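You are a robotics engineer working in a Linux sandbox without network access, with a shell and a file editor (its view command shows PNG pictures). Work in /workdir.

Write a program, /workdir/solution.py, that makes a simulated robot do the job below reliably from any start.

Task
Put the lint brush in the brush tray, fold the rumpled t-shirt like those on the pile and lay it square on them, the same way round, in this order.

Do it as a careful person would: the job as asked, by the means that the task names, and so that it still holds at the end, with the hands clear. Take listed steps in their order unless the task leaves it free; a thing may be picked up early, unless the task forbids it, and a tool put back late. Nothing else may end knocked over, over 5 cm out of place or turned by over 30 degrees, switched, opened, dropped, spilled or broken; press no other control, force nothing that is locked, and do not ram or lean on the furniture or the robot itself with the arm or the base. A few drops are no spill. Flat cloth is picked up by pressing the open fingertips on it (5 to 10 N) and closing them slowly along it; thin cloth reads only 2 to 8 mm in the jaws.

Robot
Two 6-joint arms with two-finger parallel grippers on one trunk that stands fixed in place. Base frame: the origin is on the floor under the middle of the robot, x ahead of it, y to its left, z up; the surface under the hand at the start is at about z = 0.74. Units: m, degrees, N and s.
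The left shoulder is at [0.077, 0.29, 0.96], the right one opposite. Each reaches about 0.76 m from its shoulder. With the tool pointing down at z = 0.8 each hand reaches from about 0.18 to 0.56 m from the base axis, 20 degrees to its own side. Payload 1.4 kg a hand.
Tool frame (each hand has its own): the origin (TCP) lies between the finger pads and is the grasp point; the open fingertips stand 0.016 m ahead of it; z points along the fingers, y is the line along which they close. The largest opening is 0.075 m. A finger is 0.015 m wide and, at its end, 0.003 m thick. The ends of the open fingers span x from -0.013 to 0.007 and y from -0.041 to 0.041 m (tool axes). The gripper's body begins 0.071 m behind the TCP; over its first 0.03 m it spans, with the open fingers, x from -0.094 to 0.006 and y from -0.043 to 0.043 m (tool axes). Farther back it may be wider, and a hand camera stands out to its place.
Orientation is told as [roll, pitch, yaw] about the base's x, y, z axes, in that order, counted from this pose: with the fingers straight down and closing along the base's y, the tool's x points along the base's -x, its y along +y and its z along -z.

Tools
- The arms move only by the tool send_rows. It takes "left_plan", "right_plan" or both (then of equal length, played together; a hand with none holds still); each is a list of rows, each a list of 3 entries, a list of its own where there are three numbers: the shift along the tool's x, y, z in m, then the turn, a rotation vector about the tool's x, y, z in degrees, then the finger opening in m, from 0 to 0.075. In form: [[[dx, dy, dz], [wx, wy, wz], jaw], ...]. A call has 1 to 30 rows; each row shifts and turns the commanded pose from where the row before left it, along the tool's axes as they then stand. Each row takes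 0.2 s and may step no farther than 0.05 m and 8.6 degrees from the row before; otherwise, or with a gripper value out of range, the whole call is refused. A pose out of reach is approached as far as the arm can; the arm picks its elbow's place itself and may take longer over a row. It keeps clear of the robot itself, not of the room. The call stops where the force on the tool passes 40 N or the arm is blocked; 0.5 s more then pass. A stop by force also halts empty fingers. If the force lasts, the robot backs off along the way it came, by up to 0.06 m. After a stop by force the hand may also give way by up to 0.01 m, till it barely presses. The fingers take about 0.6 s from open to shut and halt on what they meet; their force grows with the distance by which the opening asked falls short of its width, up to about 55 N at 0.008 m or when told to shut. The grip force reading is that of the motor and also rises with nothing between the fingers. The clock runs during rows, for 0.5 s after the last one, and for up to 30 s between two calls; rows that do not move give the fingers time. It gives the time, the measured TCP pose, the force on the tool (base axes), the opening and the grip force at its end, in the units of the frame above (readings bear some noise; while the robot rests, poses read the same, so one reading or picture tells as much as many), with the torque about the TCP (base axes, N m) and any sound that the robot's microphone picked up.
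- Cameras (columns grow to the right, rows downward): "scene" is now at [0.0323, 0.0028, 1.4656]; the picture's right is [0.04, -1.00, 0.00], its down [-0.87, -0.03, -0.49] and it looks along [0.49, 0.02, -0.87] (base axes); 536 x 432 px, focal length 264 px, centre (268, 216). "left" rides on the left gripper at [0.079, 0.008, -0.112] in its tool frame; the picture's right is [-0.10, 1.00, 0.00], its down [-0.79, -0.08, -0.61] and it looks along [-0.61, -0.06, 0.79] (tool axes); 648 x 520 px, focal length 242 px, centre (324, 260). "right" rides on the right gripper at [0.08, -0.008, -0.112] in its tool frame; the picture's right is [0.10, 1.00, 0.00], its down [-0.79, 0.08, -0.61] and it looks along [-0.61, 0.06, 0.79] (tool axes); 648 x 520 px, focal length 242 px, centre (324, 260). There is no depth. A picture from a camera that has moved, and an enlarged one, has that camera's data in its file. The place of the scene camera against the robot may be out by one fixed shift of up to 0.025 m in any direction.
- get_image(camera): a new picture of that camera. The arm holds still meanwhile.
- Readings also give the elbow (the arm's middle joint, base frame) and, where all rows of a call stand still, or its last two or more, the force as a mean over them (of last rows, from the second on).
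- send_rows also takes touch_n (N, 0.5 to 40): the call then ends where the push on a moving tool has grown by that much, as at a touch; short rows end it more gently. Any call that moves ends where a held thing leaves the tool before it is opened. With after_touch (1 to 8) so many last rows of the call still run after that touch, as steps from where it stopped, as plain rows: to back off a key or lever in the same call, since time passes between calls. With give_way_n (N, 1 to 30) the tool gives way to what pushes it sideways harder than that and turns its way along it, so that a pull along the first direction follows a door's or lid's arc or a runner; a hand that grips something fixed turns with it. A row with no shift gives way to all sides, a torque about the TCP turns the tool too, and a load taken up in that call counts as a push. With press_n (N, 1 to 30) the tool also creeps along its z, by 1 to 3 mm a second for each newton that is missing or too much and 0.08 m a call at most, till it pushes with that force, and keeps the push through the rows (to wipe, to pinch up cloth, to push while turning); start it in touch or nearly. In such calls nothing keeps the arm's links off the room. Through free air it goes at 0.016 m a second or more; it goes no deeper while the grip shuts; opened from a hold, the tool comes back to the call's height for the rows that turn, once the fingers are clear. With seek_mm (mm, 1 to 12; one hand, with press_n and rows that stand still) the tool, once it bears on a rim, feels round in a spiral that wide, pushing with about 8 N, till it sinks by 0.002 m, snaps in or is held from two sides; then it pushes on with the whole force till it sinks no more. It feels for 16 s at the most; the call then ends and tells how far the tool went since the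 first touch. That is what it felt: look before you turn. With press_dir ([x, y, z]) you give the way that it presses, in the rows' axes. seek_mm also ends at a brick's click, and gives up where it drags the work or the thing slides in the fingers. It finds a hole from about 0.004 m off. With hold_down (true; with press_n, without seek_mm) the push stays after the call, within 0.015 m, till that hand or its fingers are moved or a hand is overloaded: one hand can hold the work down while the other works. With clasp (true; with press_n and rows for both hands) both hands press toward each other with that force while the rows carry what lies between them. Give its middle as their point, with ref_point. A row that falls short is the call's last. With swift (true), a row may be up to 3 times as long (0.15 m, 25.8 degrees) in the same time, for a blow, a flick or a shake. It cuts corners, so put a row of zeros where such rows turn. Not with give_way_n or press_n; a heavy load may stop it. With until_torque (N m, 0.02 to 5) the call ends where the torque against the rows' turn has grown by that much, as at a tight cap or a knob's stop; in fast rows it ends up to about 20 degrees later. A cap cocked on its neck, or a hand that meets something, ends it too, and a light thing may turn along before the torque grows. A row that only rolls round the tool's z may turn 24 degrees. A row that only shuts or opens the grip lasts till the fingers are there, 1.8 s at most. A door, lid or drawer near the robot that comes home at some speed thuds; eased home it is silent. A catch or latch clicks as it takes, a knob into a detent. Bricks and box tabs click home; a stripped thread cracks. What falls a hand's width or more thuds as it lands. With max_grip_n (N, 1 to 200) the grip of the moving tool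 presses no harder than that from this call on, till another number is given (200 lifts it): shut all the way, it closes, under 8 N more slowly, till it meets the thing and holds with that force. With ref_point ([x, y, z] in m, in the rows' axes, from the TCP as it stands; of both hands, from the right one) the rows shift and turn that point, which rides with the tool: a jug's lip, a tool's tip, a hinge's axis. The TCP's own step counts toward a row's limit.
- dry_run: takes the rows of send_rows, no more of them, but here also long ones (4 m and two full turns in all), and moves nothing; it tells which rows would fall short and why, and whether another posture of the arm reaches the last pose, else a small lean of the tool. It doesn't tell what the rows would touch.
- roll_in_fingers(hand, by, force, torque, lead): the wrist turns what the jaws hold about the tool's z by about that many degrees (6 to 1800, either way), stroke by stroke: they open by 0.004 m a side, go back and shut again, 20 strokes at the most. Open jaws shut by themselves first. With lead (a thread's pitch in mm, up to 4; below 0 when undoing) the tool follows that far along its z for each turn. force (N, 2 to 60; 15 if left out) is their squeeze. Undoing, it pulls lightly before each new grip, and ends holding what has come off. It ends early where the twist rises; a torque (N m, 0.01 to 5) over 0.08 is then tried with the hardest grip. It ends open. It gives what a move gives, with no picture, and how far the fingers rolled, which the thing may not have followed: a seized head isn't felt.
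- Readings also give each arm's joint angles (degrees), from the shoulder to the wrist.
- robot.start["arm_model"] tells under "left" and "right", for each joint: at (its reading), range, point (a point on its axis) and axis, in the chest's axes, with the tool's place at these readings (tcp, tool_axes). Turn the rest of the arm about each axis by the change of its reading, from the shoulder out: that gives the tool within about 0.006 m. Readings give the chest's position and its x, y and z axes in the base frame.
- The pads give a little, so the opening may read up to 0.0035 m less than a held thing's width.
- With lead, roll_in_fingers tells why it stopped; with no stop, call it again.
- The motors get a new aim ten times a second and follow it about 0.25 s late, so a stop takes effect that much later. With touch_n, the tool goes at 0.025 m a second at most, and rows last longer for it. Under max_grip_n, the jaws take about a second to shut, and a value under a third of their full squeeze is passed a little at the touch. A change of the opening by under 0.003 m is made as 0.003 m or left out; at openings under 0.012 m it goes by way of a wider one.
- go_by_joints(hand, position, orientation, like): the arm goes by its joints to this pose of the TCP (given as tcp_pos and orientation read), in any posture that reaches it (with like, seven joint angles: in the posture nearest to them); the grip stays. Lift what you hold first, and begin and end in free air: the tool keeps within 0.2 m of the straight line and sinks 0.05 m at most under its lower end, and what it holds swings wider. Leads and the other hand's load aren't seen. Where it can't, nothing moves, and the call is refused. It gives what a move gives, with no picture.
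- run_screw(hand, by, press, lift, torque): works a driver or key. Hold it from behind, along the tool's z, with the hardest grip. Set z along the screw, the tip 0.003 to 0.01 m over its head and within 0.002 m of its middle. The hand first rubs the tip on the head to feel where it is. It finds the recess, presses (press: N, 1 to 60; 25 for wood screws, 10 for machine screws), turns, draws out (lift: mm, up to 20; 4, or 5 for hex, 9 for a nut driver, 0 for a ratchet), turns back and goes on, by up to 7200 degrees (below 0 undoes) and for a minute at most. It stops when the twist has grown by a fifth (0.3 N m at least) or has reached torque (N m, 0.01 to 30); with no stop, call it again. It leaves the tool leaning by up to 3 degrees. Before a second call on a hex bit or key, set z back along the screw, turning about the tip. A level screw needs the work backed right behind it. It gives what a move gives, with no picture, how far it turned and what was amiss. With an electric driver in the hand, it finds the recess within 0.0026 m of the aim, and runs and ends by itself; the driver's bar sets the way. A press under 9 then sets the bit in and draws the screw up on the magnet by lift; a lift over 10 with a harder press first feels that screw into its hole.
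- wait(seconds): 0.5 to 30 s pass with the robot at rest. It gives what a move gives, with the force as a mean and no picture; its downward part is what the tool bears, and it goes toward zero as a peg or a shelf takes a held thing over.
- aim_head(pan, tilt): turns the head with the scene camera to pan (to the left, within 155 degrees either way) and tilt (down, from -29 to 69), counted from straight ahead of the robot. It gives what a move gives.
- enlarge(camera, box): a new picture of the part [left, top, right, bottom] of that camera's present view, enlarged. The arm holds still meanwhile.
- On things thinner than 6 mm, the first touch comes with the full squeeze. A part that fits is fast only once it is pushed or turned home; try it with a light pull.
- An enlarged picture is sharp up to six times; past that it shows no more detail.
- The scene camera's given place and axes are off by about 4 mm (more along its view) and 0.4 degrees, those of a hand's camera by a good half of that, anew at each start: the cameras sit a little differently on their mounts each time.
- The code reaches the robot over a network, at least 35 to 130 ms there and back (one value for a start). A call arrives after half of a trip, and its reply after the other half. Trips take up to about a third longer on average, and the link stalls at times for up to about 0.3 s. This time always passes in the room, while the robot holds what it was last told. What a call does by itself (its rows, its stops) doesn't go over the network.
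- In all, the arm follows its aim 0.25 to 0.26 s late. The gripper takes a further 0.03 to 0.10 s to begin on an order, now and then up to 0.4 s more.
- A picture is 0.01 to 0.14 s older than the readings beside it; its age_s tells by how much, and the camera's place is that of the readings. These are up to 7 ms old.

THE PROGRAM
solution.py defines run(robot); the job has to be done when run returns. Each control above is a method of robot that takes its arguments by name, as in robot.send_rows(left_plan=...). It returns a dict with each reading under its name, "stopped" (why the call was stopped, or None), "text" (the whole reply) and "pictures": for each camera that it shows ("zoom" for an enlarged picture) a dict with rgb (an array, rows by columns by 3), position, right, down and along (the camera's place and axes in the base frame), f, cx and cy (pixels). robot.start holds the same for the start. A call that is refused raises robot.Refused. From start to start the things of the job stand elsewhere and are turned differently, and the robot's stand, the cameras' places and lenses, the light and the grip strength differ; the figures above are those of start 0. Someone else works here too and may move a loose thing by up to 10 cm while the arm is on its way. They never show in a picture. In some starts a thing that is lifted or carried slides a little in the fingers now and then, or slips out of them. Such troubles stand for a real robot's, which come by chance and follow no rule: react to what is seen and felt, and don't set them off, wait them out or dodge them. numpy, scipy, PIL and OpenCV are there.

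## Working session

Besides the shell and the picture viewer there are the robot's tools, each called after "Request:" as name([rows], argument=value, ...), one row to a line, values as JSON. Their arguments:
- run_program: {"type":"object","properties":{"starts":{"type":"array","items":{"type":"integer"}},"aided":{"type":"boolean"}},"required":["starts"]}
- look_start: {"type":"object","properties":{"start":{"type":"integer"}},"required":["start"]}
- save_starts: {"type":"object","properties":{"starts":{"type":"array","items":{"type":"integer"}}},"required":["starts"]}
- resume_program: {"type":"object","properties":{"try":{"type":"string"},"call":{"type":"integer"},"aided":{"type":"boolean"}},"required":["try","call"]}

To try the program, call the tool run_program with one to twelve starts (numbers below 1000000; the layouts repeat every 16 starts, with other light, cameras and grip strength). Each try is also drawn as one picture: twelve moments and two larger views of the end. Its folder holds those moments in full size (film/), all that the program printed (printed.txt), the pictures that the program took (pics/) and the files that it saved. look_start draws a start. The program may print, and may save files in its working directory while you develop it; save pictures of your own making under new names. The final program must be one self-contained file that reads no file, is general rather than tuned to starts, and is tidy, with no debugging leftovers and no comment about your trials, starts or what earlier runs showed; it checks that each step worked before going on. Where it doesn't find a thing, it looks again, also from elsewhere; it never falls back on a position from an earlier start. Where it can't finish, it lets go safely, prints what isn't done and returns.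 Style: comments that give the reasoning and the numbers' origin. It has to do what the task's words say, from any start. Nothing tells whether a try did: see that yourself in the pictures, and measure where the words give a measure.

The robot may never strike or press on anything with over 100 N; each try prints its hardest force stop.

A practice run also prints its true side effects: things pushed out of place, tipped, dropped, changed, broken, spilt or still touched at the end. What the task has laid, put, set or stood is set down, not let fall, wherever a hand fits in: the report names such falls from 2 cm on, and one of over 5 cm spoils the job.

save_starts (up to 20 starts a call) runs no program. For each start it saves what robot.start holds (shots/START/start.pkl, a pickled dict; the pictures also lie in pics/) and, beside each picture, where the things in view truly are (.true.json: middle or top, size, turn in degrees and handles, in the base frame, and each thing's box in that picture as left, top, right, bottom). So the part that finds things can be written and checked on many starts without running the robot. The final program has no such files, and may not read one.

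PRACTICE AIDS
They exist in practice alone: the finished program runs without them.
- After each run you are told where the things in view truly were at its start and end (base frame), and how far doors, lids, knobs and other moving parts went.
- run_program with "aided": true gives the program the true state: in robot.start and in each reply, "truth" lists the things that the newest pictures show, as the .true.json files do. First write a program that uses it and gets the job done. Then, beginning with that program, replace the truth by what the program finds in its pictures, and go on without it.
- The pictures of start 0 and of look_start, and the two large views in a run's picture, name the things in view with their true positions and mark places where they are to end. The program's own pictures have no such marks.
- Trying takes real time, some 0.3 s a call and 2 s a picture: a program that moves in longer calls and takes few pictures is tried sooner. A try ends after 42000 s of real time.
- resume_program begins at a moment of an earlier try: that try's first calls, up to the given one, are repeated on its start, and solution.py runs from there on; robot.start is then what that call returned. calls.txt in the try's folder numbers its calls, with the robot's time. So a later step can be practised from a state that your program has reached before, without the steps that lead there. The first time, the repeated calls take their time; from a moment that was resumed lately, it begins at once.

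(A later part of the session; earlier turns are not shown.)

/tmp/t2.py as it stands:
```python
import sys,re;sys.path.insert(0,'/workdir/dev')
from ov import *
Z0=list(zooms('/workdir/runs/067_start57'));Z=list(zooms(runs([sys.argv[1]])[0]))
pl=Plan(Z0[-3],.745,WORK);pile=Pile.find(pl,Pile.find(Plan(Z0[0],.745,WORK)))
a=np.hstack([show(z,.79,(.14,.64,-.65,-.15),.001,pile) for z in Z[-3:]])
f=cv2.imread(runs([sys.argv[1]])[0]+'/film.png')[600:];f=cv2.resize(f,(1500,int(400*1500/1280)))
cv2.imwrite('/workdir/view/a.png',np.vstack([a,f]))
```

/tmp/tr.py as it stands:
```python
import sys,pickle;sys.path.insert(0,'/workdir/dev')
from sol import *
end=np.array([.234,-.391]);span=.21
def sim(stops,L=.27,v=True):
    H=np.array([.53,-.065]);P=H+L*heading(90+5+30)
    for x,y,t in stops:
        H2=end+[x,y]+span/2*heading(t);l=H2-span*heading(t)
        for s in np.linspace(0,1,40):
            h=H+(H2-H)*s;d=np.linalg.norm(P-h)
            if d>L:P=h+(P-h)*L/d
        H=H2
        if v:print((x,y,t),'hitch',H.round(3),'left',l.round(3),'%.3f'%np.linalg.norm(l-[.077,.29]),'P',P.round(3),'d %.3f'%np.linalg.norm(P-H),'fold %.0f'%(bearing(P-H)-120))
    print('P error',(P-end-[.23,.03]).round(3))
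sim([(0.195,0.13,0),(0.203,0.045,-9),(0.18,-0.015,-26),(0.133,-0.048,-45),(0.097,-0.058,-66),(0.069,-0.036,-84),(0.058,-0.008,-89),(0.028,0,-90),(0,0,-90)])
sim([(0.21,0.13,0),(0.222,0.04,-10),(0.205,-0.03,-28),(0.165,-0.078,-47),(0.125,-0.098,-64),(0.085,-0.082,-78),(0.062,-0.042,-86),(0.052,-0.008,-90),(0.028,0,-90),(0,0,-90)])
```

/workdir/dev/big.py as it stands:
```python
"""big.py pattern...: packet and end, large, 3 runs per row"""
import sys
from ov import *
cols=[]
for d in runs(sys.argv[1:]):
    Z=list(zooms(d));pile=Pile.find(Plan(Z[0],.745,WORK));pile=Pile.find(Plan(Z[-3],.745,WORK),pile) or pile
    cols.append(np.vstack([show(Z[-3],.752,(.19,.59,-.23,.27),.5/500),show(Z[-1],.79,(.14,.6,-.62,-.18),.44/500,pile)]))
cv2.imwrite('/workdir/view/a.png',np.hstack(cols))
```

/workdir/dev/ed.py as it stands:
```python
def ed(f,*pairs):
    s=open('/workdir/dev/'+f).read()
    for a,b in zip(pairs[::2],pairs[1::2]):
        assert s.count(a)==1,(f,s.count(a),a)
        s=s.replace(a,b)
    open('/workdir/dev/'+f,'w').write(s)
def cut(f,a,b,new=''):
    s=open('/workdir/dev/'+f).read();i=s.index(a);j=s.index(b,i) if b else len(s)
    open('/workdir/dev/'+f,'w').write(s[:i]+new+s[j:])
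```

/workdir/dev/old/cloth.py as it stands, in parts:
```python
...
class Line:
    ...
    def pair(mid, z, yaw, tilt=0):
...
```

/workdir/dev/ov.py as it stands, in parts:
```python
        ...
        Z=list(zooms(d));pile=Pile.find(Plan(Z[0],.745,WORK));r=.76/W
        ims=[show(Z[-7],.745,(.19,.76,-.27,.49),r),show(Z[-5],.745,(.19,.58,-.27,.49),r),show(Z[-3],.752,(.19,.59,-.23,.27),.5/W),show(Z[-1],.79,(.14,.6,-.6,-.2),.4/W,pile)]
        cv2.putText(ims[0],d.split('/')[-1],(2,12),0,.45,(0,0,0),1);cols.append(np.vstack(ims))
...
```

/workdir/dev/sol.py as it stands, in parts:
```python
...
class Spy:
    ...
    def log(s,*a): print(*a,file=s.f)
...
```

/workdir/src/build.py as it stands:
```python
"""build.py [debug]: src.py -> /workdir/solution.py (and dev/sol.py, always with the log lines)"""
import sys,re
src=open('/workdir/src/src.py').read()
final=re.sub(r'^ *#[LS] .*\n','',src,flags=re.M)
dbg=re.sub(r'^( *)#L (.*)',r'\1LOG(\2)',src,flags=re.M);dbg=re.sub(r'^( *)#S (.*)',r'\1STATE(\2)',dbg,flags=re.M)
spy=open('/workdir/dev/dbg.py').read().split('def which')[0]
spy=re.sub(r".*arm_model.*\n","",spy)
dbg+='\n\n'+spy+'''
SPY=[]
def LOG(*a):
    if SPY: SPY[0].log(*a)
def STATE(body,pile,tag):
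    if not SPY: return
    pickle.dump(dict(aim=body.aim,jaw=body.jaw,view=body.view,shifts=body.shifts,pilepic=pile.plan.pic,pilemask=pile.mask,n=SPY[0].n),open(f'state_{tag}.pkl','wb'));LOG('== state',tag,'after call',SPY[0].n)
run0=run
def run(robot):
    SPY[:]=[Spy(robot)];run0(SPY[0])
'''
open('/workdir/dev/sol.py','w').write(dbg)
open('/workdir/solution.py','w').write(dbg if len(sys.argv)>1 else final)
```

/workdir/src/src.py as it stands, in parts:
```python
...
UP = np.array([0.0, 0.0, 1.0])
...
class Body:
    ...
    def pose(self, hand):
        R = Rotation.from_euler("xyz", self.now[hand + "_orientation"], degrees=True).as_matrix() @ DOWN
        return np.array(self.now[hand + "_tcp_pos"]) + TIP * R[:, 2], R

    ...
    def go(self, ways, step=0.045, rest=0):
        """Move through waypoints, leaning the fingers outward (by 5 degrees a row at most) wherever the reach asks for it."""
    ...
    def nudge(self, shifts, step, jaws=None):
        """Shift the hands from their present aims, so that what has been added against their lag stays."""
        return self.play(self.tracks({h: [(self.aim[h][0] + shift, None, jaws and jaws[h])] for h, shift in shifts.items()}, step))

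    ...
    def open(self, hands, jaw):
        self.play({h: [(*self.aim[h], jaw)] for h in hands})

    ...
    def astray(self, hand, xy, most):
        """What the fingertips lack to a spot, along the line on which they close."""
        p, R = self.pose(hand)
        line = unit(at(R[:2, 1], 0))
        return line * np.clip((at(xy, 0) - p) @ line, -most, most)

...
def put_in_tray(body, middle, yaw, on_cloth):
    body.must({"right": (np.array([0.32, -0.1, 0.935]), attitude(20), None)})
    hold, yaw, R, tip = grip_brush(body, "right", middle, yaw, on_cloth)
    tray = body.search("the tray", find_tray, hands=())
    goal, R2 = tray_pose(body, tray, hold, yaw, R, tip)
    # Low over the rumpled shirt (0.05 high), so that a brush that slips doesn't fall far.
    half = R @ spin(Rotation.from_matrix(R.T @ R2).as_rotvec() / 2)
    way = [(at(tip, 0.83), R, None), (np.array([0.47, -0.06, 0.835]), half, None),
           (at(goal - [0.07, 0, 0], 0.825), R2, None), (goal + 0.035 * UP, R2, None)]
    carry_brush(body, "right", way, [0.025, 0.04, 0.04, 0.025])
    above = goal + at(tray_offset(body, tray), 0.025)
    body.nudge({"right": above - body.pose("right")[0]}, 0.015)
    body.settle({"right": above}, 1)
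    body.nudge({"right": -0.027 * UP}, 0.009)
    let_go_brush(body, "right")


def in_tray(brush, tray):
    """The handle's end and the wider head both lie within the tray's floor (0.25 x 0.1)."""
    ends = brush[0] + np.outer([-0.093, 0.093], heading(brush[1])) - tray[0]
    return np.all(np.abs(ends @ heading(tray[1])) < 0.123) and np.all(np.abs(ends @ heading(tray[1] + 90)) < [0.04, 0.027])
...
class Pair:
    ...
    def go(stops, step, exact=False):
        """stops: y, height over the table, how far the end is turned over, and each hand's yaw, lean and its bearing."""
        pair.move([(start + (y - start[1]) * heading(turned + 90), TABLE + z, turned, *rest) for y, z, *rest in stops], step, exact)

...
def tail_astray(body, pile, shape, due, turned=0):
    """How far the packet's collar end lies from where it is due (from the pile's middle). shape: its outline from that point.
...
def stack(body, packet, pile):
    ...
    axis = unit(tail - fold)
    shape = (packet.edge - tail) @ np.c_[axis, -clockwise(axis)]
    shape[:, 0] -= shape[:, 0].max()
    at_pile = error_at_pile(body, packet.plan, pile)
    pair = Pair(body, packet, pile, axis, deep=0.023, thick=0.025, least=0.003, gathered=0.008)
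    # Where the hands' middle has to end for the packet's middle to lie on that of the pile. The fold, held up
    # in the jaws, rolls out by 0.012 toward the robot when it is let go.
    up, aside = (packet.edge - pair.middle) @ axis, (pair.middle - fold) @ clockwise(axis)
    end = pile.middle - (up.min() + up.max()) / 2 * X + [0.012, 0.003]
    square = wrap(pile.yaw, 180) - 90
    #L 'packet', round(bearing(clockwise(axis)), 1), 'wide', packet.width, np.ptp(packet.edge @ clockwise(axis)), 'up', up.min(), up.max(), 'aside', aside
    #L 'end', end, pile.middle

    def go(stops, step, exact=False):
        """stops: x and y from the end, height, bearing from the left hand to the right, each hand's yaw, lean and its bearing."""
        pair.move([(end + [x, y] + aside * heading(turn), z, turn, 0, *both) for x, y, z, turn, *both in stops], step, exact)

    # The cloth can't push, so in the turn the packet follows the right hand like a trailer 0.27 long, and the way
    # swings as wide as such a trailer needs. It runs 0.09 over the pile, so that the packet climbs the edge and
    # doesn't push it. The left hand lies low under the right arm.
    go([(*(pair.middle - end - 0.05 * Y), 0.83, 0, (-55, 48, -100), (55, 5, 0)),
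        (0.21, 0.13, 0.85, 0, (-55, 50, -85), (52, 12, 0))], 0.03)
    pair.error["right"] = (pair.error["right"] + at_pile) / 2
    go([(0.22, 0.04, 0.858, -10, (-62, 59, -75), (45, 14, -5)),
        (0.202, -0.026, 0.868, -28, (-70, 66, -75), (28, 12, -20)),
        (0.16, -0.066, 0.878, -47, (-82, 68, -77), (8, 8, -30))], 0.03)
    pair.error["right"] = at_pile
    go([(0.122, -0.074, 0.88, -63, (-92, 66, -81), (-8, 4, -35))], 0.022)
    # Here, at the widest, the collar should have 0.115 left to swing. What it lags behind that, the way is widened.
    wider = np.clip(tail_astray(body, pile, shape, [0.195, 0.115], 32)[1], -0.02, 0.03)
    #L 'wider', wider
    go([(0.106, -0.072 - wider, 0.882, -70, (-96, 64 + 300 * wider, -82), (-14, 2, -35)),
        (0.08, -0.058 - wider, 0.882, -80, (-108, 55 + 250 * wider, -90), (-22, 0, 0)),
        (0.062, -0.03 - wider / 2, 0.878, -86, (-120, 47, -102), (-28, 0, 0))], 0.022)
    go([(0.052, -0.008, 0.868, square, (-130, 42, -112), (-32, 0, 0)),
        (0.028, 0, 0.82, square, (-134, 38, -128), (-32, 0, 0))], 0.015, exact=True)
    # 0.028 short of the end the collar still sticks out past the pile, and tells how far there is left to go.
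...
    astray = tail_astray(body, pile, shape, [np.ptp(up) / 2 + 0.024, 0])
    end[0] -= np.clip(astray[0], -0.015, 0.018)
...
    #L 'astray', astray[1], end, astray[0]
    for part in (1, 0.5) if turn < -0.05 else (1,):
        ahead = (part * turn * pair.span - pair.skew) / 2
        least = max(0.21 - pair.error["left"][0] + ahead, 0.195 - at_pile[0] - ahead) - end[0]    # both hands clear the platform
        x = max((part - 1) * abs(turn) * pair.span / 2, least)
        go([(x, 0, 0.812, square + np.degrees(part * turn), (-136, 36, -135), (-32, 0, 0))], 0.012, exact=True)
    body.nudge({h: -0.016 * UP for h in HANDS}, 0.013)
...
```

View /workdir/view/a.png

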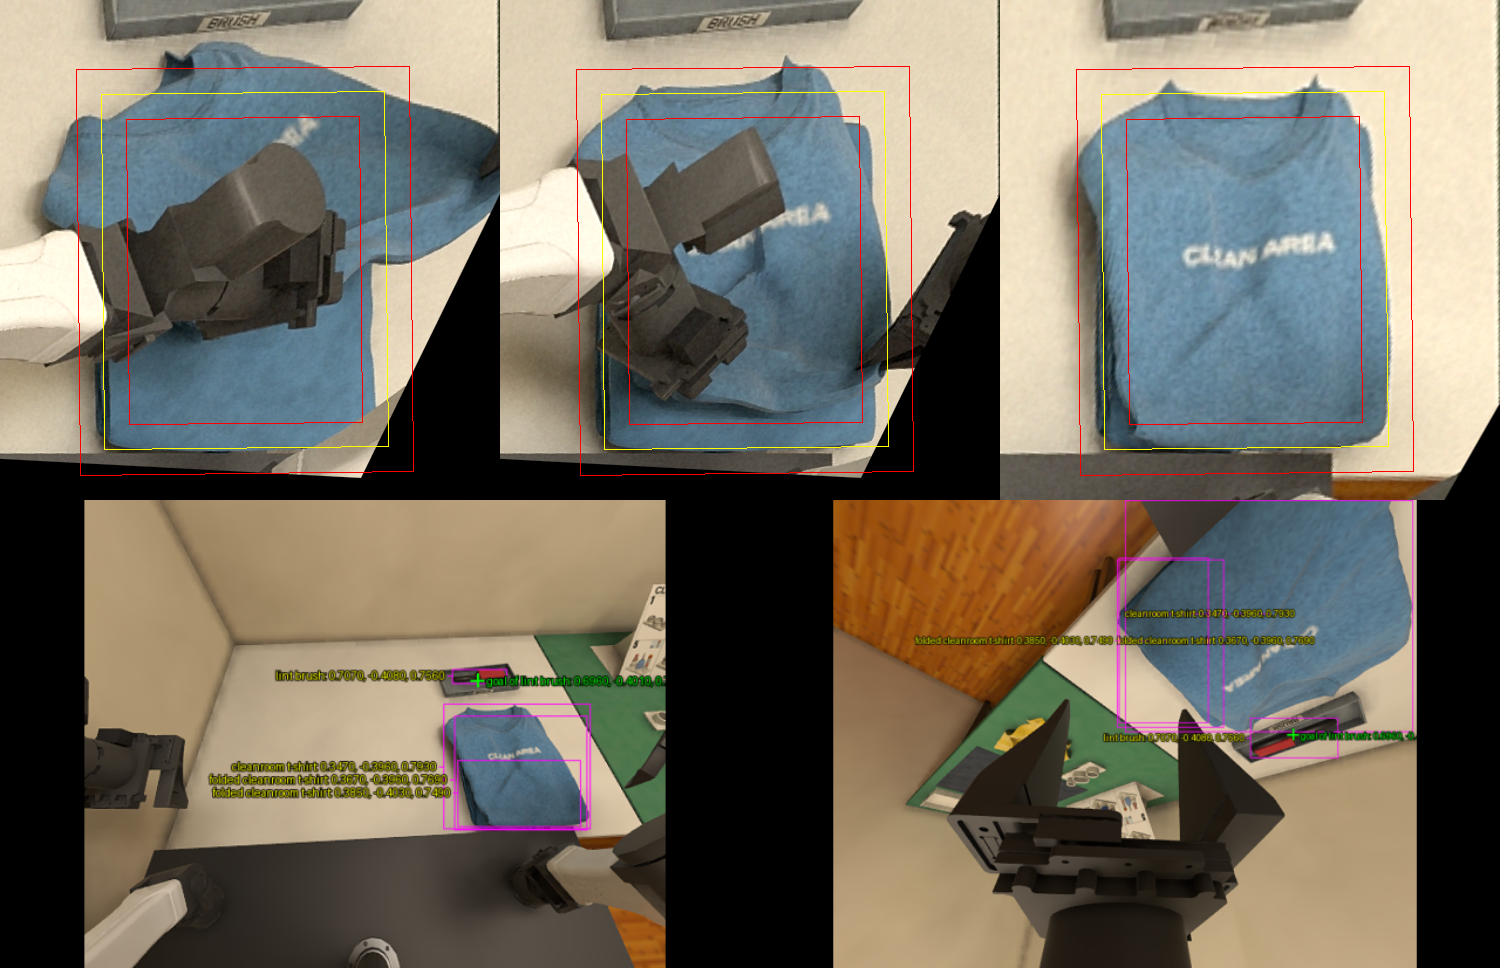

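```bash
cd /workdir/dev; python3 - <<'E'
import re,glob
for d in sorted(glob.glob('/workdir/runs/06[1347]*')):
    t=open(d+'/log.txt').read().split('== state brush')[0]
    t=t[t.rindex("get_image {'camera': 'right'}"):]
    rows=re.findall(r'r \[(\S+), (\S+), (\S+)\] \[(\S+),.*?F \[(.*?)\] w (\S+)',t)
    k=[i for i,r in enumerate(rows) if float(r[5])>.035][0]
    print(d[-2:],[r[2] for r in rows[:k+1]],'x',rows[k-2][0],rows[k-1][0],'roll',rows[k-1][3],'F',rows[k-1][4])
E
cat > /tmp/e.py <<'E'
from ed import *
ed('../src/src.py',"[0.195, 0.115], 32)[1], -0.02, 0.03)","[0.195, 0.115], 32)[1] + 0.03, -0.02, 0.036)","[0.012, 0.003]","[0.012, 0.007]")
E
PYTHONPATH=. python3 /tmp/e.py; python3 res2.py 067_start57
```

```text
36 ['0.8011', '0.791', '0.7871'] x 0.7511 0.7554 roll 41.1 F -6.8, 0.7, 3.4
37 ['0.7956', '0.8033', '0.7769', '0.7792'] x 0.7364 0.7361 roll 43.2 F -6.7, 0.5, 1.7
38 ['0.7978', '0.798', '0.7774', '0.7734'] x 0.6853 0.6885 roll 32.3 F -3.1, 0.0, 2.0
39 ['0.802', '0.7948', '0.7715', '0.7715'] x 0.6632 0.6652 roll 26.4 F -6.7, 0.4, 2.7
40 ['0.8062', '0.7981', '0.7734', '0.7736'] x 0.7311 0.7322 roll 41.9 F -4.5, -0.1, 1.8
41 ['0.7917', '0.7925', '0.7814', '0.7815'] x 0.6812 0.6874 roll 32.0 F -0.1, -0.7, 1.0
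42 ['0.7861', '0.7981', '0.7922', '0.7916'] x 0.7247 0.7305 roll 39.9 F -2.0, 0.8, 2.0
43 ['0.7953', '0.8029', '0.7781', '0.7793'] x 0.7528 0.7516 roll 41.3 F -3.0, -0.4, 1.6
44 ['0.8044', '0.7954', '0.774', '0.7742'] x 0.6678 0.67 roll 35.9 F 6.4, -1.5, 0.5
45 ['0.8054', '0.7994', '0.7837', '0.7852'] x 0.6808 0.686 roll 35.2 F -6.7, 1.3, 3.9
46 ['0.8047', '0.7871', '0.7794', '0.7805'] x 0.7269 0.7328 roll 40.5 F -9.9, 0.3, 2.8
47 ['0.7864', '0.7908', '0.7896', '0.7902'] x 0.7052 0.7135 roll 36.0 F 2.8, -0.7, 1.2
48 ['0.7852', '0.7951', '0.7838', '0.7842'] x 0.6769 0.6804 roll 42.6 F -8.4, 2.4, 2.0
49 ['0.7981', '0.7769', '0.7774'] x 0.6861 0.6896 roll 27.1 F 10.0, -1.0, 0.9
50 ['0.8044', '0.7929', '0.7748', '0.7759'] x 0.7117 0.7151 roll 40.1 F -12.4, 1.3, 3.3
51 ['0.7948', '0.7834', '0.7785'] x 0.6846 0.693 roll 29.4 F 5.5, -1.1, 1.5
52 ['0.7967', '0.8039', '0.7914', '0.792'] x 0.7498 0.7547 roll 41.1 F -9.9, 0.9, 3.6
53 ['0.7784', '0.7869', '0.791', '0.7903'] x 0.7342 0.741 roll 49.1 F -15.5, 1.4, 2.7
54 ['0.8012', '0.7759', '0.7757'] x 0.6888 0.6901 roll 35.9 F 1.4, -0.3, 0.5
55 ['0.7974', '0.773', '0.7705'] x 0.6619 0.6632 roll 24.3 F 2.0, -0.3, 1.4
56 ['0.8067', '0.8006', '0.7728', '0.7733'] x 0.7413 0.741 roll 45.7 F -5.1, 0.7, 2.5
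57 ['0.788', '0.7865', '0.7889', '0.7859'] x 0.6773 0.6863 roll 34.3 F -2.3, 0.1, 1.7
58 ['0.8065', '0.7911', '0.7839', '0.7826'] x 0.7188 0.7266 roll 38.9 F -1.4, -0.8, 1.7
59 ['0.7798', '0.7893', '0.7947', '0.7959'] x 0.7084 0.7171 roll 35.9 F -1.9, 0.2, 2.0
call 198
```

Request:
resume_program(try="067_start57", call=198)

```text
start 57: the program ran to its end; ended at 370 s after 16 calls; force stops 0; side effects: lint brush was let fall 2 cm into its place; picture: runs/070_start57/film.png
truly, at the start (base frame, m): lint brush middle [0.404, 0.315, 0.752], turned -45.0 degrees; brush tray top [0.696, -0.401, 0.744], turned -85.0 degrees; cleanroom t-shirt middle [0.451, -0.041, 0.754], its own corners (two of the hem, then the upper outer ends) [[0.212, 0.164, 0.742], [0.201, -0.19, 0.764], [0.577, -0.237, 0.743], [0.594, 0.231, 0.747]], the middle of its top edge [0.597, -0.049, 0.77], 44% lying open; folded cleanroom t-shirt middle [0.367, -0.396, 0.769], turned -89.0 degrees; folded cleanroom t-shirt middle [0.385, -0.403, 0.749], turned -91.0 degrees
truly, at the end (base frame, m): lint brush middle [0.707, -0.408, 0.756], turned -86.0 degrees; brush tray top [0.696, -0.401, 0.744], turned -85.0 degrees; cleanroom t-shirt middle [0.351, -0.402, 0.796], its own corners (two of the hem, then the upper outer ends) [[0.429, -0.334, 0.785], [0.462, -0.455, 0.792], [0.327, -0.449, 0.787], [0.451, -0.42, 0.787]], the middle of its top edge [0.539, -0.392, 0.781], 26% lying open; folded cleanroom t-shirt middle [0.367, -0.396, 0.769], turned -89.0 degrees; folded cleanroom t-shirt middle [0.385, -0.403, 0.749], turned -91.0 degrees
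the t-shirt doesn't lie square: it passes the pile's edges by 1.3 cm and its print is 5.0 cm off
```

```bash
cd /workdir/dev; grep -E '^(wider|astray)|STOP|!!' ../runs/070_start57/log.txt; python3 /tmp/t2.py '070*'
```

```text
wider 0.036
astray 0.0030000000000000027 [ 0.24642363 -0.38725925] -0.012
```

View /workdir/view/a.png

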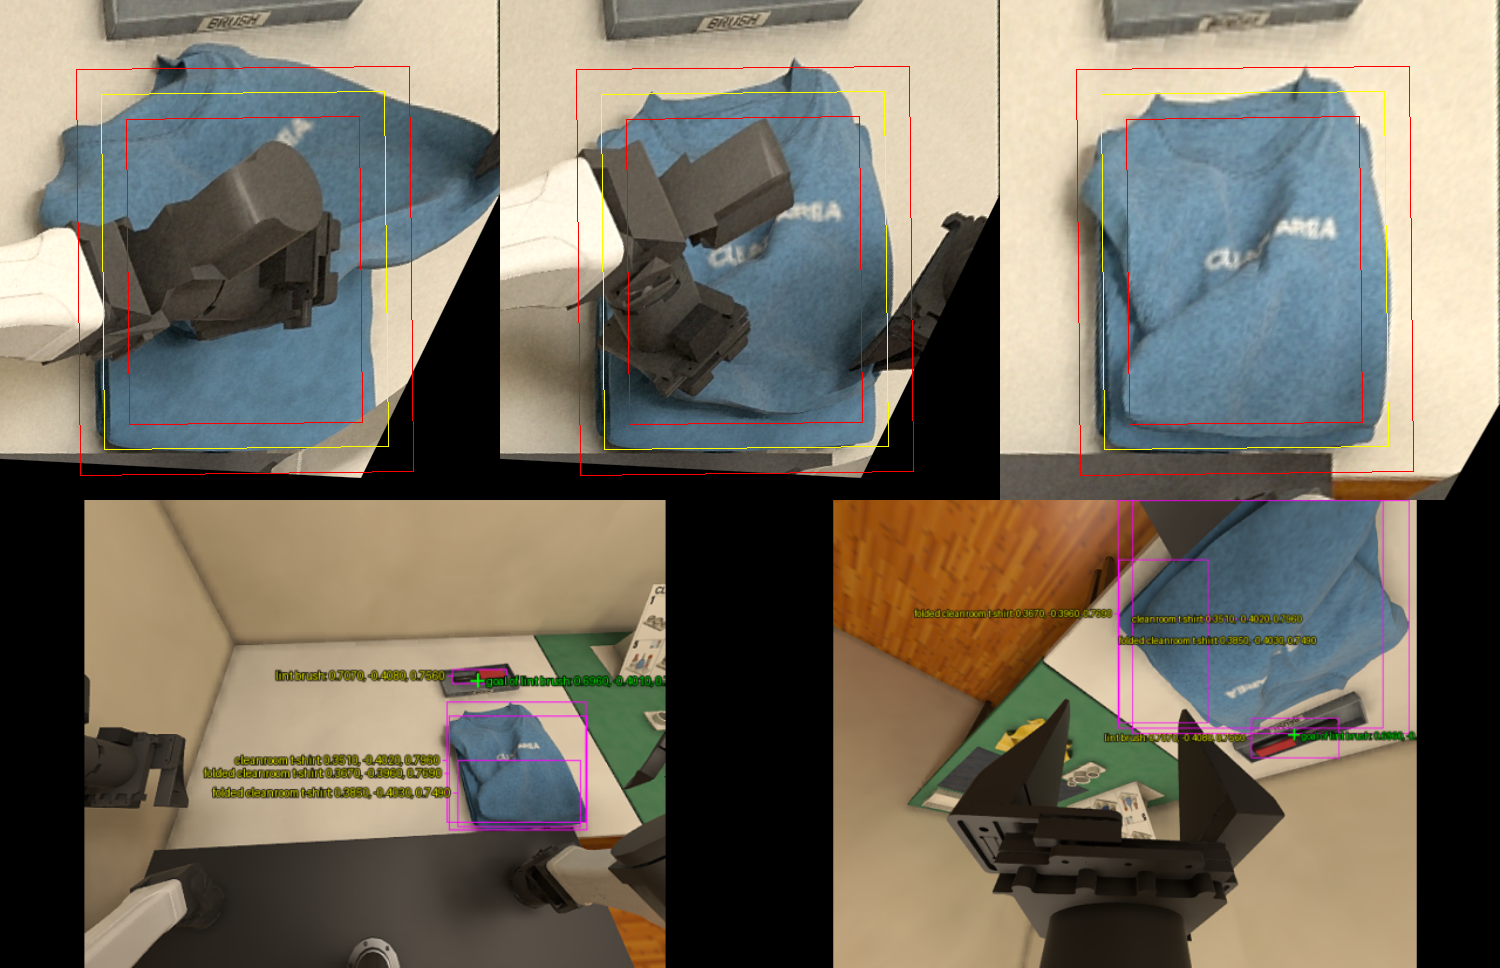

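```bash
cd /workdir/dev; cp ../src/src.py old/src_069.py; cat > /tmp/e.py <<'E'
from ed import *
s=open('../src/src.py').read()
a=s.index("    # The cloth can't push, so in the turn");b=s.index("    # 0.028 short of the end the collar")
s=s[:a]+'''    # Cloth can't push, so in the turn the packet follows the right hand like a trailer 0.27 long. The way swings out
    # as far as such a trailer needs to end straight without ever backing, which would crease it. It runs 0.09 over
    # the pile, so that the packet climbs the edge and doesn't push it. The left hand lies low under the right arm.
    go([(*(pair.middle - end + [0.035, -0.045]), 0.83, 0, (-55, 48, -100), (55, 8, 0)),
        (0.255, 0.19, 0.845, 0, (-55, 48, -85), (55, 18, 5)),
        (0.258, 0.11, 0.855, -3, (-55, 54, -75), (52, 18, 0))], 0.03)
    pair.error["right"] = (pair.error["right"] + at_pile) / 2
    go([(0.243, 0.025, 0.862, -17, (-63, 64, -70), (38, 16, -10)),
        (0.205, -0.036, 0.87, -35, (-73, 68, -73), (20, 12, -20)),
        (0.158, -0.065, 0.878, -53, (-86, 67, -78), (2, 8, -30))], 0.03)
    pair.error["right"] = at_pile
    go([(0.122, -0.068, 0.88, -66, (-96, 63, -83), (-10, 4, -35))], 0.022)
    # Here, at the widest, the collar should have 0.115 left to swing. What it lags behind that, the way is widened.
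    lag = tail_astray(body, pile, shape, [0.215, 0.1], 26)
    wider = 0 * np.clip(lag[1], -0.015, 0.015)
    #L 'wider', wider, lag
    go([(0.085, -0.05 - wider, 0.88, -80, (-110, 53 + 250 * wider, -92), (-22, 0, 0))], 0.022)
    go([(0.055, -0.014 - wider / 2, 0.868, square + 1, (-128, 43, -110), (-32, 0, 0)),
        (0.028, 0, 0.82, square, (-134, 38, -128), (-32, 0, 0))], 0.015, exact=True)
'''+s[b:]
open('../src/src.py','w').write(s)
ed('../src/src.py','''    body.nudge({"right": -0.027 * UP}, 0.009)
''','''    body.nudge({"right": -0.027 * UP}, 0.009)
    # At this stretch the joints' friction can swallow that whole step.
    high = body.pose("right")[0][2] - goal[2]
    #L 'brush high', high
    if high > 0.01:
        body.nudge({"right": -min(high - 0.004, 0.022) * UP}, 0.009)
''')
E
PYTHONPATH=. python3 /tmp/e.py; sed -i '/^sim(/d' /tmp/tr.py; echo 'sim([(.229,.27,0),(.255,.19,0),(.258,.114,-3),(.243,.029,-17),(.205,-.032,-35),(.158,-.061,-53),(.122,-.064,-66),(.085,-.046,-80),(.055,-.01,-89),(.028,0,-90),(0,0,-90)])' >> /tmp/tr.py; python3 /tmp/tr.py; python3 res2.py 067_start57; echo '    ' >/dev/null
```

```text
(0.229, 0.27, 0) hitch [ 0.568 -0.121] left [ 0.358 -0.121] 0.498 P [0.414 0.101] d 0.270 fold 5
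(0.255, 0.19, 0) hitch [ 0.594 -0.201] left [ 0.384 -0.201] 0.579 P [0.457 0.032] d 0.270 fold 0
(0.258, 0.114, -3) hitch [ 0.597 -0.282] left [ 0.387 -0.272] 0.641 P [ 0.491 -0.034] d 0.270 fold -7
(0.243, 0.029, -17) hitch [ 0.577 -0.393] left [ 0.377 -0.331] 0.690 P [ 0.52  -0.129] d 0.270 fold -18
(0.205, -0.032, -35) hitch [ 0.525 -0.483] left [ 0.353 -0.363] 0.709 P [ 0.528 -0.213] d 0.270 fold -31
(0.158, -0.061, -53) hitch [ 0.455 -0.536] left [ 0.329 -0.368] 0.705 P [ 0.519 -0.274] d 0.270 fold -44
(0.122, -0.064, -66) hitch [ 0.399 -0.551] left [ 0.313 -0.359] 0.691 P [ 0.508 -0.304] d 0.270 fold -54
(0.085, -0.046, -80) hitch [ 0.337 -0.54 ] left [ 0.301 -0.334] 0.663 P [ 0.497 -0.323] d 0.270 fold -66
(0.055, -0.01, -89) hitch [ 0.291 -0.506] left [ 0.287 -0.296] 0.623 P [ 0.493 -0.327] d 0.270 fold -79
(0.028, 0, -90) hitch [ 0.262 -0.496] left [ 0.262 -0.286] 0.605 P [ 0.48  -0.337] d 0.270 fold -84
(0, 0, -90) hitch [ 0.234 -0.496] left [ 0.234 -0.286] 0.597 P [ 0.461 -0.35 ] d 0.270 fold -87
P error [-0.003  0.011]
call 198
```

Request:
resume_program(try="067_start57", call=198)

```text
start 57: the program ran to its end; ended at 371 s after 18 calls; force stops 0; side effects: lint brush was let fall 2 cm into its place; picture: runs/071_start57/film.png
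truly, at the start (base frame, m): lint brush middle [0.404, 0.315, 0.752], turned -45.0 degrees; brush tray top [0.696, -0.401, 0.744], turned -85.0 degrees; cleanroom t-shirt middle [0.451, -0.041, 0.754], its own corners (two of the hem, then the upper outer ends) [[0.212, 0.164, 0.742], [0.201, -0.19, 0.764], [0.577, -0.237, 0.743], [0.594, 0.231, 0.747]], the middle of its top edge [0.597, -0.049, 0.77], 44% lying open; folded cleanroom t-shirt middle [0.367, -0.396, 0.769], turned -89.0 degrees; folded cleanroom t-shirt middle [0.385, -0.403, 0.749], turned -91.0 degrees
truly, at the end (base frame, m): lint brush middle [0.707, -0.408, 0.756], turned -86.0 degrees; brush tray top [0.696, -0.401, 0.744], turned -85.0 degrees; cleanroom t-shirt middle [0.353, -0.39, 0.793], its own corners (two of the hem, then the upper outer ends) [[0.454, -0.323, 0.785], [0.453, -0.45, 0.793], [0.316, -0.442, 0.786], [0.448, -0.414, 0.784]], the middle of its top edge [0.542, -0.404, 0.781], 27% lying open; folded cleanroom t-shirt middle [0.367, -0.396, 0.769], turned -89.0 degrees; folded cleanroom t-shirt middle [0.385, -0.403, 0.749], turned -91.0 degrees
The t-shirt lies on the pile: it passes the pile's edges by 2.0 cm and its print is 1.9 cm off.
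```

```bash
cd /workdir/dev; grep -E '^(wider|astray)|STOP|!!' ../runs/071_start57/log.txt; python3 /tmp/t2.py '071*'
```

```text
wider 0.0 [-0.012  0.015]
astray 0.02700000000000001 [ 0.24242363 -0.38725925] -0.008
```

View /workdir/view/a.png

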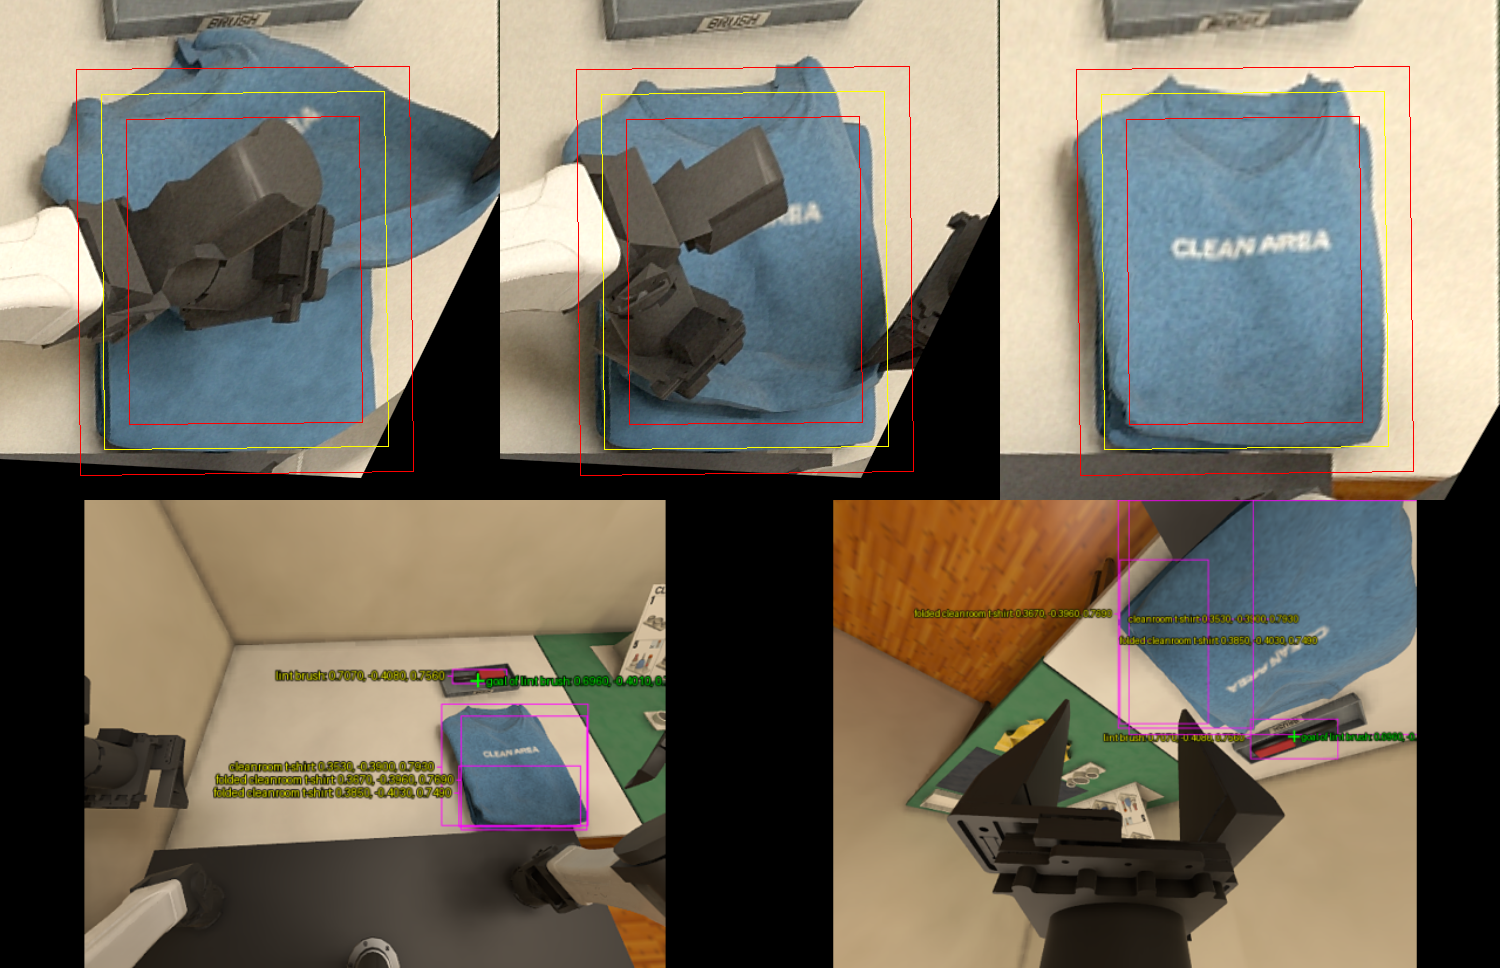

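```bash
cd /workdir/dev; cat > /tmp/e.py <<'E'
from ed import *
ed('../src/src.py',
"(0.205, -0.036, 0.87, -35, (-73, 68, -73)","(0.205, -0.039, 0.87, -35, (-73, 69, -73)",
"(0.158, -0.065, 0.878, -53, (-86, 67, -78)","(0.158, -0.072, 0.878, -53, (-85, 69, -78)",
"(0.122, -0.068, 0.88, -66, (-96, 63, -83)","(0.122, -0.076, 0.88, -66, (-95, 65, -83)",
'''    # Here, at the widest, the collar should have 0.115 left to swing. What it lags behind that, the way is widened.
    lag = tail_astray(body, pile, shape, [0.215, 0.1], 26)
    wider = 0 * np.clip(lag[1], -0.015, 0.015)
    #L 'wider', wider, lag
    go([(0.085, -0.05 - wider, 0.88, -80, (-110, 53 + 250 * wider, -92),''','''    # Here, at the widest, the collar should have 0.098 left to swing. The way is widened by what it lags behind that.
    wider = np.clip(tail_astray(body, pile, shape, [0.203, 0.098], 28)[1], -0.015, 0.018)
    #L 'wider', wider
    go([(0.087, -0.057 - wider, 0.88, -80, (-109, 55 + 250 * wider, -91),''',
"np.ptp(up) / 2 + 0.024, 0]","np.ptp(up) / 2 + 0.018, 0]",
"np.clip(astray[0], -0.015, 0.018)","np.clip(astray[0], -0.01, 0.018)",
"[0.012, 0.007]","[0.012, 0.006]")
E
PYTHONPATH=. python3 /tmp/e.py; python3 ../src/build.py debug; sed -n '/^def stack/,/^def check_stack/p' ../src/src.py; python3 -m pyflakes ../src/src.py 2>&1 | head; sed -i 's/show(Z\[-7\]/show(Z[-9]/; s/show(Z\[-5\]/show(Z[-7]/; s/show(Z\[-3\]/show(Z[-4]/' ov.py; sed -i 's/Z\[-3\]/Z[-4]/g' big.py
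```

```text
def stack(body, packet, pile):
    """Tow the packet by the corners of its fold. Its loose ends trail and keep their order, as they would not in the air."""
    packet = packet.raised(0.012, pile)
    fold, tail = middle_line(packet)
    axis = unit(tail - fold)
    shape = (packet.edge - tail) @ np.c_[axis, -clockwise(axis)]
    shape[:, 0] -= shape[:, 0].max()
    at_pile = error_at_pile(body, packet.plan, pile)
    pair = Pair(body, packet, pile, axis, deep=0.023, thick=0.025, least=0.003, gathered=0.008)
    # Where the hands' middle has to end for the packet's middle to lie on that of the pile. The fold, held up
    # in the jaws, rolls out by 0.012 toward the robot when it is let go.
    up, aside = (packet.edge - pair.middle) @ axis, (pair.middle - fold) @ clockwise(axis)
    end = pile.middle - (up.min() + up.max()) / 2 * X + [0.012, 0.006]
    square = wrap(pile.yaw, 180) - 90
    #L 'packet', round(bearing(clockwise(axis)), 1), 'wide', packet.width, np.ptp(packet.edge @ clockwise(axis)), 'up', up.min(), up.max(), 'aside', aside
    #L 'end', end, pile.middle

    def go(stops, step, exact=False):
        """stops: x and y from the end, height, bearing from the left hand to the right, each hand's yaw, lean and its bearing."""
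        pair.move([(end + [x, y] + aside * heading(turn), z, turn, 0, *both) for x, y, z, turn, *both in stops], step, exact)

    # Cloth can't push, so in the turn the packet follows the right hand like a trailer 0.27 long. The way swings out
    # as far as such a trailer needs to end straight without ever backing, which would crease it. It runs 0.09 over
    # the pile, so that the packet climbs the edge and doesn't push it. The left hand lies low under the right arm.
    go([(*(pair.middle - end + [0.035, -0.045]), 0.83, 0, (-55, 48, -100), (55, 8, 0)),
        (0.255, 0.19, 0.845, 0, (-55, 48, -85), (55, 18, 5)),
        (0.258, 0.11, 0.855, -3, (-55, 54, -75), (52, 18, 0))], 0.03)
    pair.error["right"] = (pair.error["right"] + at_pile) / 2
    go([(0.243, 0.025, 0.862, -17, (-63, 64, -70), (38, 16, -10)),
        (0.205, -0.039, 0.87, -35, (-73, 69, -73), (20, 12, -20)),
        (0.158, -0.072, 0.878, -53, (-85, 69, -78), (2, 8, -30))], 0.03)
    pair.error["right"] = at_pile
    go([(0.122, -0.076, 0.88, -66, (-95, 65, -83), (-10, 4, -35))], 0.022)
    # Here, at the widest, the collar should have 0.098 left to swing. The way is widened by what it lags behind that.
    wider = np.clip(tail_astray(body, pile, shape, [0.203, 0.098], 28)[1], -0.015, 0.018)
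    #L 'wider', wider
    go([(0.087, -0.057 - wider, 0.88, -80, (-109, 55 + 250 * wider, -91), (-22, 0, 0))], 0.022)
    go([(0.055, -0.014 - wider / 2, 0.868, square + 1, (-128, 43, -110), (-32, 0, 0)),
        (0.028, 0, 0.82, square, (-134, 38, -128), (-32, 0, 0))], 0.015, exact=True)
    # 0.028 short of the end the collar still sticks out past the pile, and tells how far there is left to go.
    # Pulling one corner ahead of the other swings it to the middle; then the left one takes up its slack.
    astray = tail_astray(body, pile, shape, [np.ptp(up) / 2 + 0.018, 0])
    end[0] -= np.clip(astray[0], -0.01, 0.018)
    turn = np.clip(-1.1 * astray[1] / TOW, -0.11, 0.13)
    #L 'astray', astray[1], end, astray[0]
    for part in (1, 0.5) if turn < -0.05 else (1,):
        ahead = (part * turn * pair.span - pair.skew) / 2
        least = max(0.21 - pair.error["left"][0] + ahead, 0.195 - at_pile[0] - ahead) - end[0]    # both hands clear the platform
        x = max((part - 1) * abs(turn) * pair.span / 2, least)
        go([(x, 0, 0.812, square + np.degrees(part * turn), (-136, 36, -135), (-32, 0, 0))], 0.012, exact=True)
    body.nudge({h: -0.016 * UP for h in HANDS}, 0.013)
    body.release({"left": 0.02 * heading(100), "right": 0.02 * heading(-125)})
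    body.go({"left": (np.array([0.3, -0.08, 0.95]), attitude(-80), None), "right": (np.array([0.25, -0.54, 0.96]), attitude(-30), None)})
    body.park()


def check_stack(body, pile):
python3.13: No module named pyflakes
```

Request:
run_program(starts=[60,61,62,63,64,65])

```text
start 60: the program ran to its end; ended at 361 s after 206 calls; force stops 0; side effects: none; picture: runs/072_start60/film.png
truly, at the start (base frame, m): lint brush middle [0.38, 0.317, 0.752], turned -44.0 degrees; brush tray top [0.699, -0.361, 0.744], turned -61.0 degrees; cleanroom t-shirt middle [0.451, -0.041, 0.754], its own corners (two of the hem, then the upper outer ends) [[0.212, 0.164, 0.742], [0.201, -0.19, 0.764], [0.577, -0.237, 0.743], [0.594, 0.231, 0.747]], the middle of its top edge [0.597, -0.049, 0.77], 44% lying open; folded cleanroom t-shirt middle [0.367, -0.396, 0.769], turned -89.0 degrees; folded cleanroom t-shirt middle [0.385, -0.403, 0.749], turned -91.0 degrees
truly, at the end (base frame, m): lint brush middle [0.703, -0.369, 0.756], turned -60.0 degrees; brush tray top [0.698, -0.361, 0.744], turned -61.0 degrees; cleanroom t-shirt middle [0.365, -0.398, 0.793], its own corners (two of the hem, then the upper outer ends) [[0.488, -0.347, 0.785], [0.464, -0.468, 0.788], [0.362, -0.423, 0.785], [0.436, -0.43, 0.79]], the middle of its top edge [0.543, -0.406, 0.781], 27% lying open; folded cleanroom t-shirt middle [0.364, -0.404, 0.769], turned -91.0 degrees; folded cleanroom t-shirt middle [0.385, -0.403, 0.749], turned -91.0 degrees
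The t-shirt lies on the pile: it passes the pile's edges by 0.6 cm and its print is 1.1 cm off.

start 61: the program ran to its end; ended at 353 s after 204 calls; force stops 0; side effects: none; picture: runs/072_start61/film.png
truly, at the start (base frame, m): lint brush middle [0.43, 0.331, 0.752], turned 23.0 degrees; brush tray top [0.697, -0.382, 0.744], turned -69.0 degrees; cleanroom t-shirt middle [0.451, -0.041, 0.754], its own corners (two of the hem, then the upper outer ends) [[0.212, 0.164, 0.742], [0.201, -0.19, 0.764], [0.577, -0.237, 0.743], [0.594, 0.231, 0.747]], the middle of its top edge [0.597, -0.049, 0.77], 44% lying open; folded cleanroom t-shirt middle [0.367, -0.396, 0.769], turned -89.0 degrees; folded cleanroom t-shirt middle [0.385, -0.403, 0.749], turned -91.0 degrees
truly, at the end (base frame, m): lint brush middle [0.699, -0.378, 0.756], turned -73.0 degrees; brush tray top [0.695, -0.381, 0.744], turned -69.0 degrees; cleanroom t-shirt middle [0.353, -0.396, 0.792], its own corners (two of the hem, then the upper outer ends) [[0.462, -0.334, 0.785], [0.436, -0.504, 0.79], [0.372, -0.402, 0.784], [0.397, -0.443, 0.802]], the middle of its top edge [0.558, -0.393, 0.778], 30% lying open; folded cleanroom t-shirt middle [0.367, -0.396, 0.769], turned -89.0 degrees; folded cleanroom t-shirt middle [0.385, -0.403, 0.749], turned -91.0 degrees
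Stopped: the t-shirt doesn't lie square: it passes the pile's edges by 1.3 cm and its print is 2.6 cm off. Not done: lay it square on the pile.

start 62: the program ran to its end; ended at 351 s after 207 calls; force stops 0; side effects: none; picture: runs/072_start62/film.png
truly, at the start (base frame, m): lint brush middle [0.354, 0.29, 0.752], turned 6.0 degrees; brush tray top [0.737, -0.311, 0.744], turned -97.0 degrees; cleanroom t-shirt middle [0.451, -0.041, 0.754], its own corners (two of the hem, then the upper outer ends) [[0.212, 0.164, 0.742], [0.201, -0.19, 0.764], [0.577, -0.237, 0.743], [0.594, 0.231, 0.747]], the middle of its top edge [0.597, -0.049, 0.77], 44% lying open; folded cleanroom t-shirt middle [0.367, -0.396, 0.769], turned -89.0 degrees; folded cleanroom t-shirt middle [0.385, -0.403, 0.749], turned -91.0 degrees
truly, at the end (base frame, m): lint brush middle [0.746, -0.296, 0.756], turned -101.0 degrees; brush tray top [0.735, -0.311, 0.744], turned -96.0 degrees; cleanroom t-shirt middle [0.349, -0.397, 0.793], its own corners (two of the hem, then the upper outer ends) [[0.466, -0.337, 0.796], [0.465, -0.485, 0.792], [0.349, -0.421, 0.791], [0.452, -0.359, 0.796]], the middle of its top edge [0.534, -0.411, 0.781], 30% lying open; folded cleanroom t-shirt middle [0.367, -0.396, 0.769], turned -89.0 degrees; folded cleanroom t-shirt middle [0.385, -0.403, 0.749], turned -91.0 degrees
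The t-shirt lies on the pile: it passes the pile's edges by 1.9 cm and its print is 0.5 cm off.

start 63: the program ran to its end; ended at 374 s after 201 calls; force stops 0; side effects: none; picture: runs/072_start63/film.png
truly, at the start (base frame, m): lint brush middle [0.346, 0.245, 0.752], turned -34.0 degrees; cleanroom t-shirt middle [0.451, -0.041, 0.754], its own corners (two of the hem, then the upper outer ends) [[0.212, 0.164, 0.742], [0.201, -0.19, 0.764], [0.577, -0.237, 0.743], [0.594, 0.231, 0.747]], the middle of its top edge [0.597, -0.049, 0.77], 44% lying open; folded cleanroom t-shirt middle [0.367, -0.396, 0.769], turned -89.0 degrees; folded cleanroom t-shirt middle [0.385, -0.403, 0.749], turned -91.0 degrees
truly, at the end (base frame, m): lint brush middle [0.711, -0.347, 0.756], turned -93.0 degrees; brush tray top [0.719, -0.345, 0.744], turned -88.0 degrees; cleanroom t-shirt middle [0.346, -0.395, 0.792], its own corners (two of the hem, then the upper outer ends) [[0.423, -0.328, 0.784], [0.427, -0.485, 0.789], [0.33, -0.457, 0.792], [0.417, -0.416, 0.784]], the middle of its top edge [0.546, -0.397, 0.781], 31% lying open; folded cleanroom t-shirt middle [0.367, -0.396, 0.769], turned -89.0 degrees; folded cleanroom t-shirt middle [0.385, -0.403, 0.749], turned -91.0 degrees
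The t-shirt lies on the pile: it passes the pile's edges by 1.0 cm and its print is 2.1 cm off.

start 64: the program ran to its end; ended at 349 s after 207 calls; force stops 0; side effects: none; picture: runs/072_start64/film.png
truly, at the start (base frame, m): lint brush middle [0.439, 0.333, 0.752], turned -24.0 degrees; brush tray top [0.726, -0.392, 0.744], turned -59.0 degrees; cleanroom t-shirt middle [0.451, -0.041, 0.754], its own corners (two of the hem, then the upper outer ends) [[0.212, 0.164, 0.742], [0.201, -0.19, 0.764], [0.577, -0.237, 0.743], [0.594, 0.231, 0.747]], the middle of its top edge [0.597, -0.049, 0.77], 44% lying open; folded cleanroom t-shirt middle [0.367, -0.396, 0.769], turned -89.0 degrees; folded cleanroom t-shirt middle [0.385, -0.403, 0.749], turned -91.0 degrees
truly, at the end (base frame, m): lint brush middle [0.734, -0.405, 0.756], turned -68.0 degrees; brush tray top [0.725, -0.392, 0.744], turned -59.0 degrees; cleanroom t-shirt middle [0.346, -0.401, 0.792], its own corners (two of the hem, then the upper outer ends) [[0.459, -0.333, 0.784], [0.463, -0.424, 0.791], [0.349, -0.411, 0.784], [0.408, -0.439, 0.815]], the middle of its top edge [0.531, -0.398, 0.781], 28% lying open; folded cleanroom t-shirt middle [0.367, -0.396, 0.769], turned -89.0 degrees; folded cleanroom t-shirt middle [0.385, -0.403, 0.749], turned -91.0 degrees
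The t-shirt lies on the pile: it passes the pile's edges by 0.5 cm and its print is 0.4 cm off.

start 65: the program ran to its end; ended at 356 s after 204 calls; force stops 0; side effects: none; picture: runs/072_start65/film.png
truly, at the start (base frame, m): lint brush middle [0.401, 0.337, 0.752], turned -8.0 degrees; cleanroom t-shirt middle [0.451, -0.041, 0.754], its own corners (two of the hem, then the upper outer ends) [[0.212, 0.164, 0.742], [0.201, -0.19, 0.764], [0.577, -0.237, 0.743], [0.594, 0.231, 0.747]], the middle of its top edge [0.597, -0.049, 0.77], 44% lying open; folded cleanroom t-shirt middle [0.367, -0.396, 0.769], turned -89.0 degrees; folded cleanroom t-shirt middle [0.385, -0.403, 0.749], turned -91.0 degrees; brush tray middle [0.686, -0.323, 0.752], turned -90.0 degrees
truly, at the end (base frame, m): lint brush middle [0.693, -0.313, 0.756], turned -95.0 degrees; brush tray top [0.686, -0.323, 0.744], turned -90.0 degrees; cleanroom t-shirt middle [0.344, -0.403, 0.794], its own corners (two of the hem, then the upper outer ends) [[0.443, -0.341, 0.785], [0.452, -0.468, 0.792], [0.319, -0.447, 0.788], [0.41, -0.46, 0.819]], the middle of its top edge [0.533, -0.404, 0.781], 27% lying open; folded cleanroom t-shirt middle [0.367, -0.396, 0.769], turned -89.0 degrees; folded cleanroom t-shirt middle [0.385, -0.403, 0.749], turned -91.0 degrees
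The t-shirt lies on the pile: it passes the pile's edges by -0.0 cm and its print is 0.7 cm off.
```

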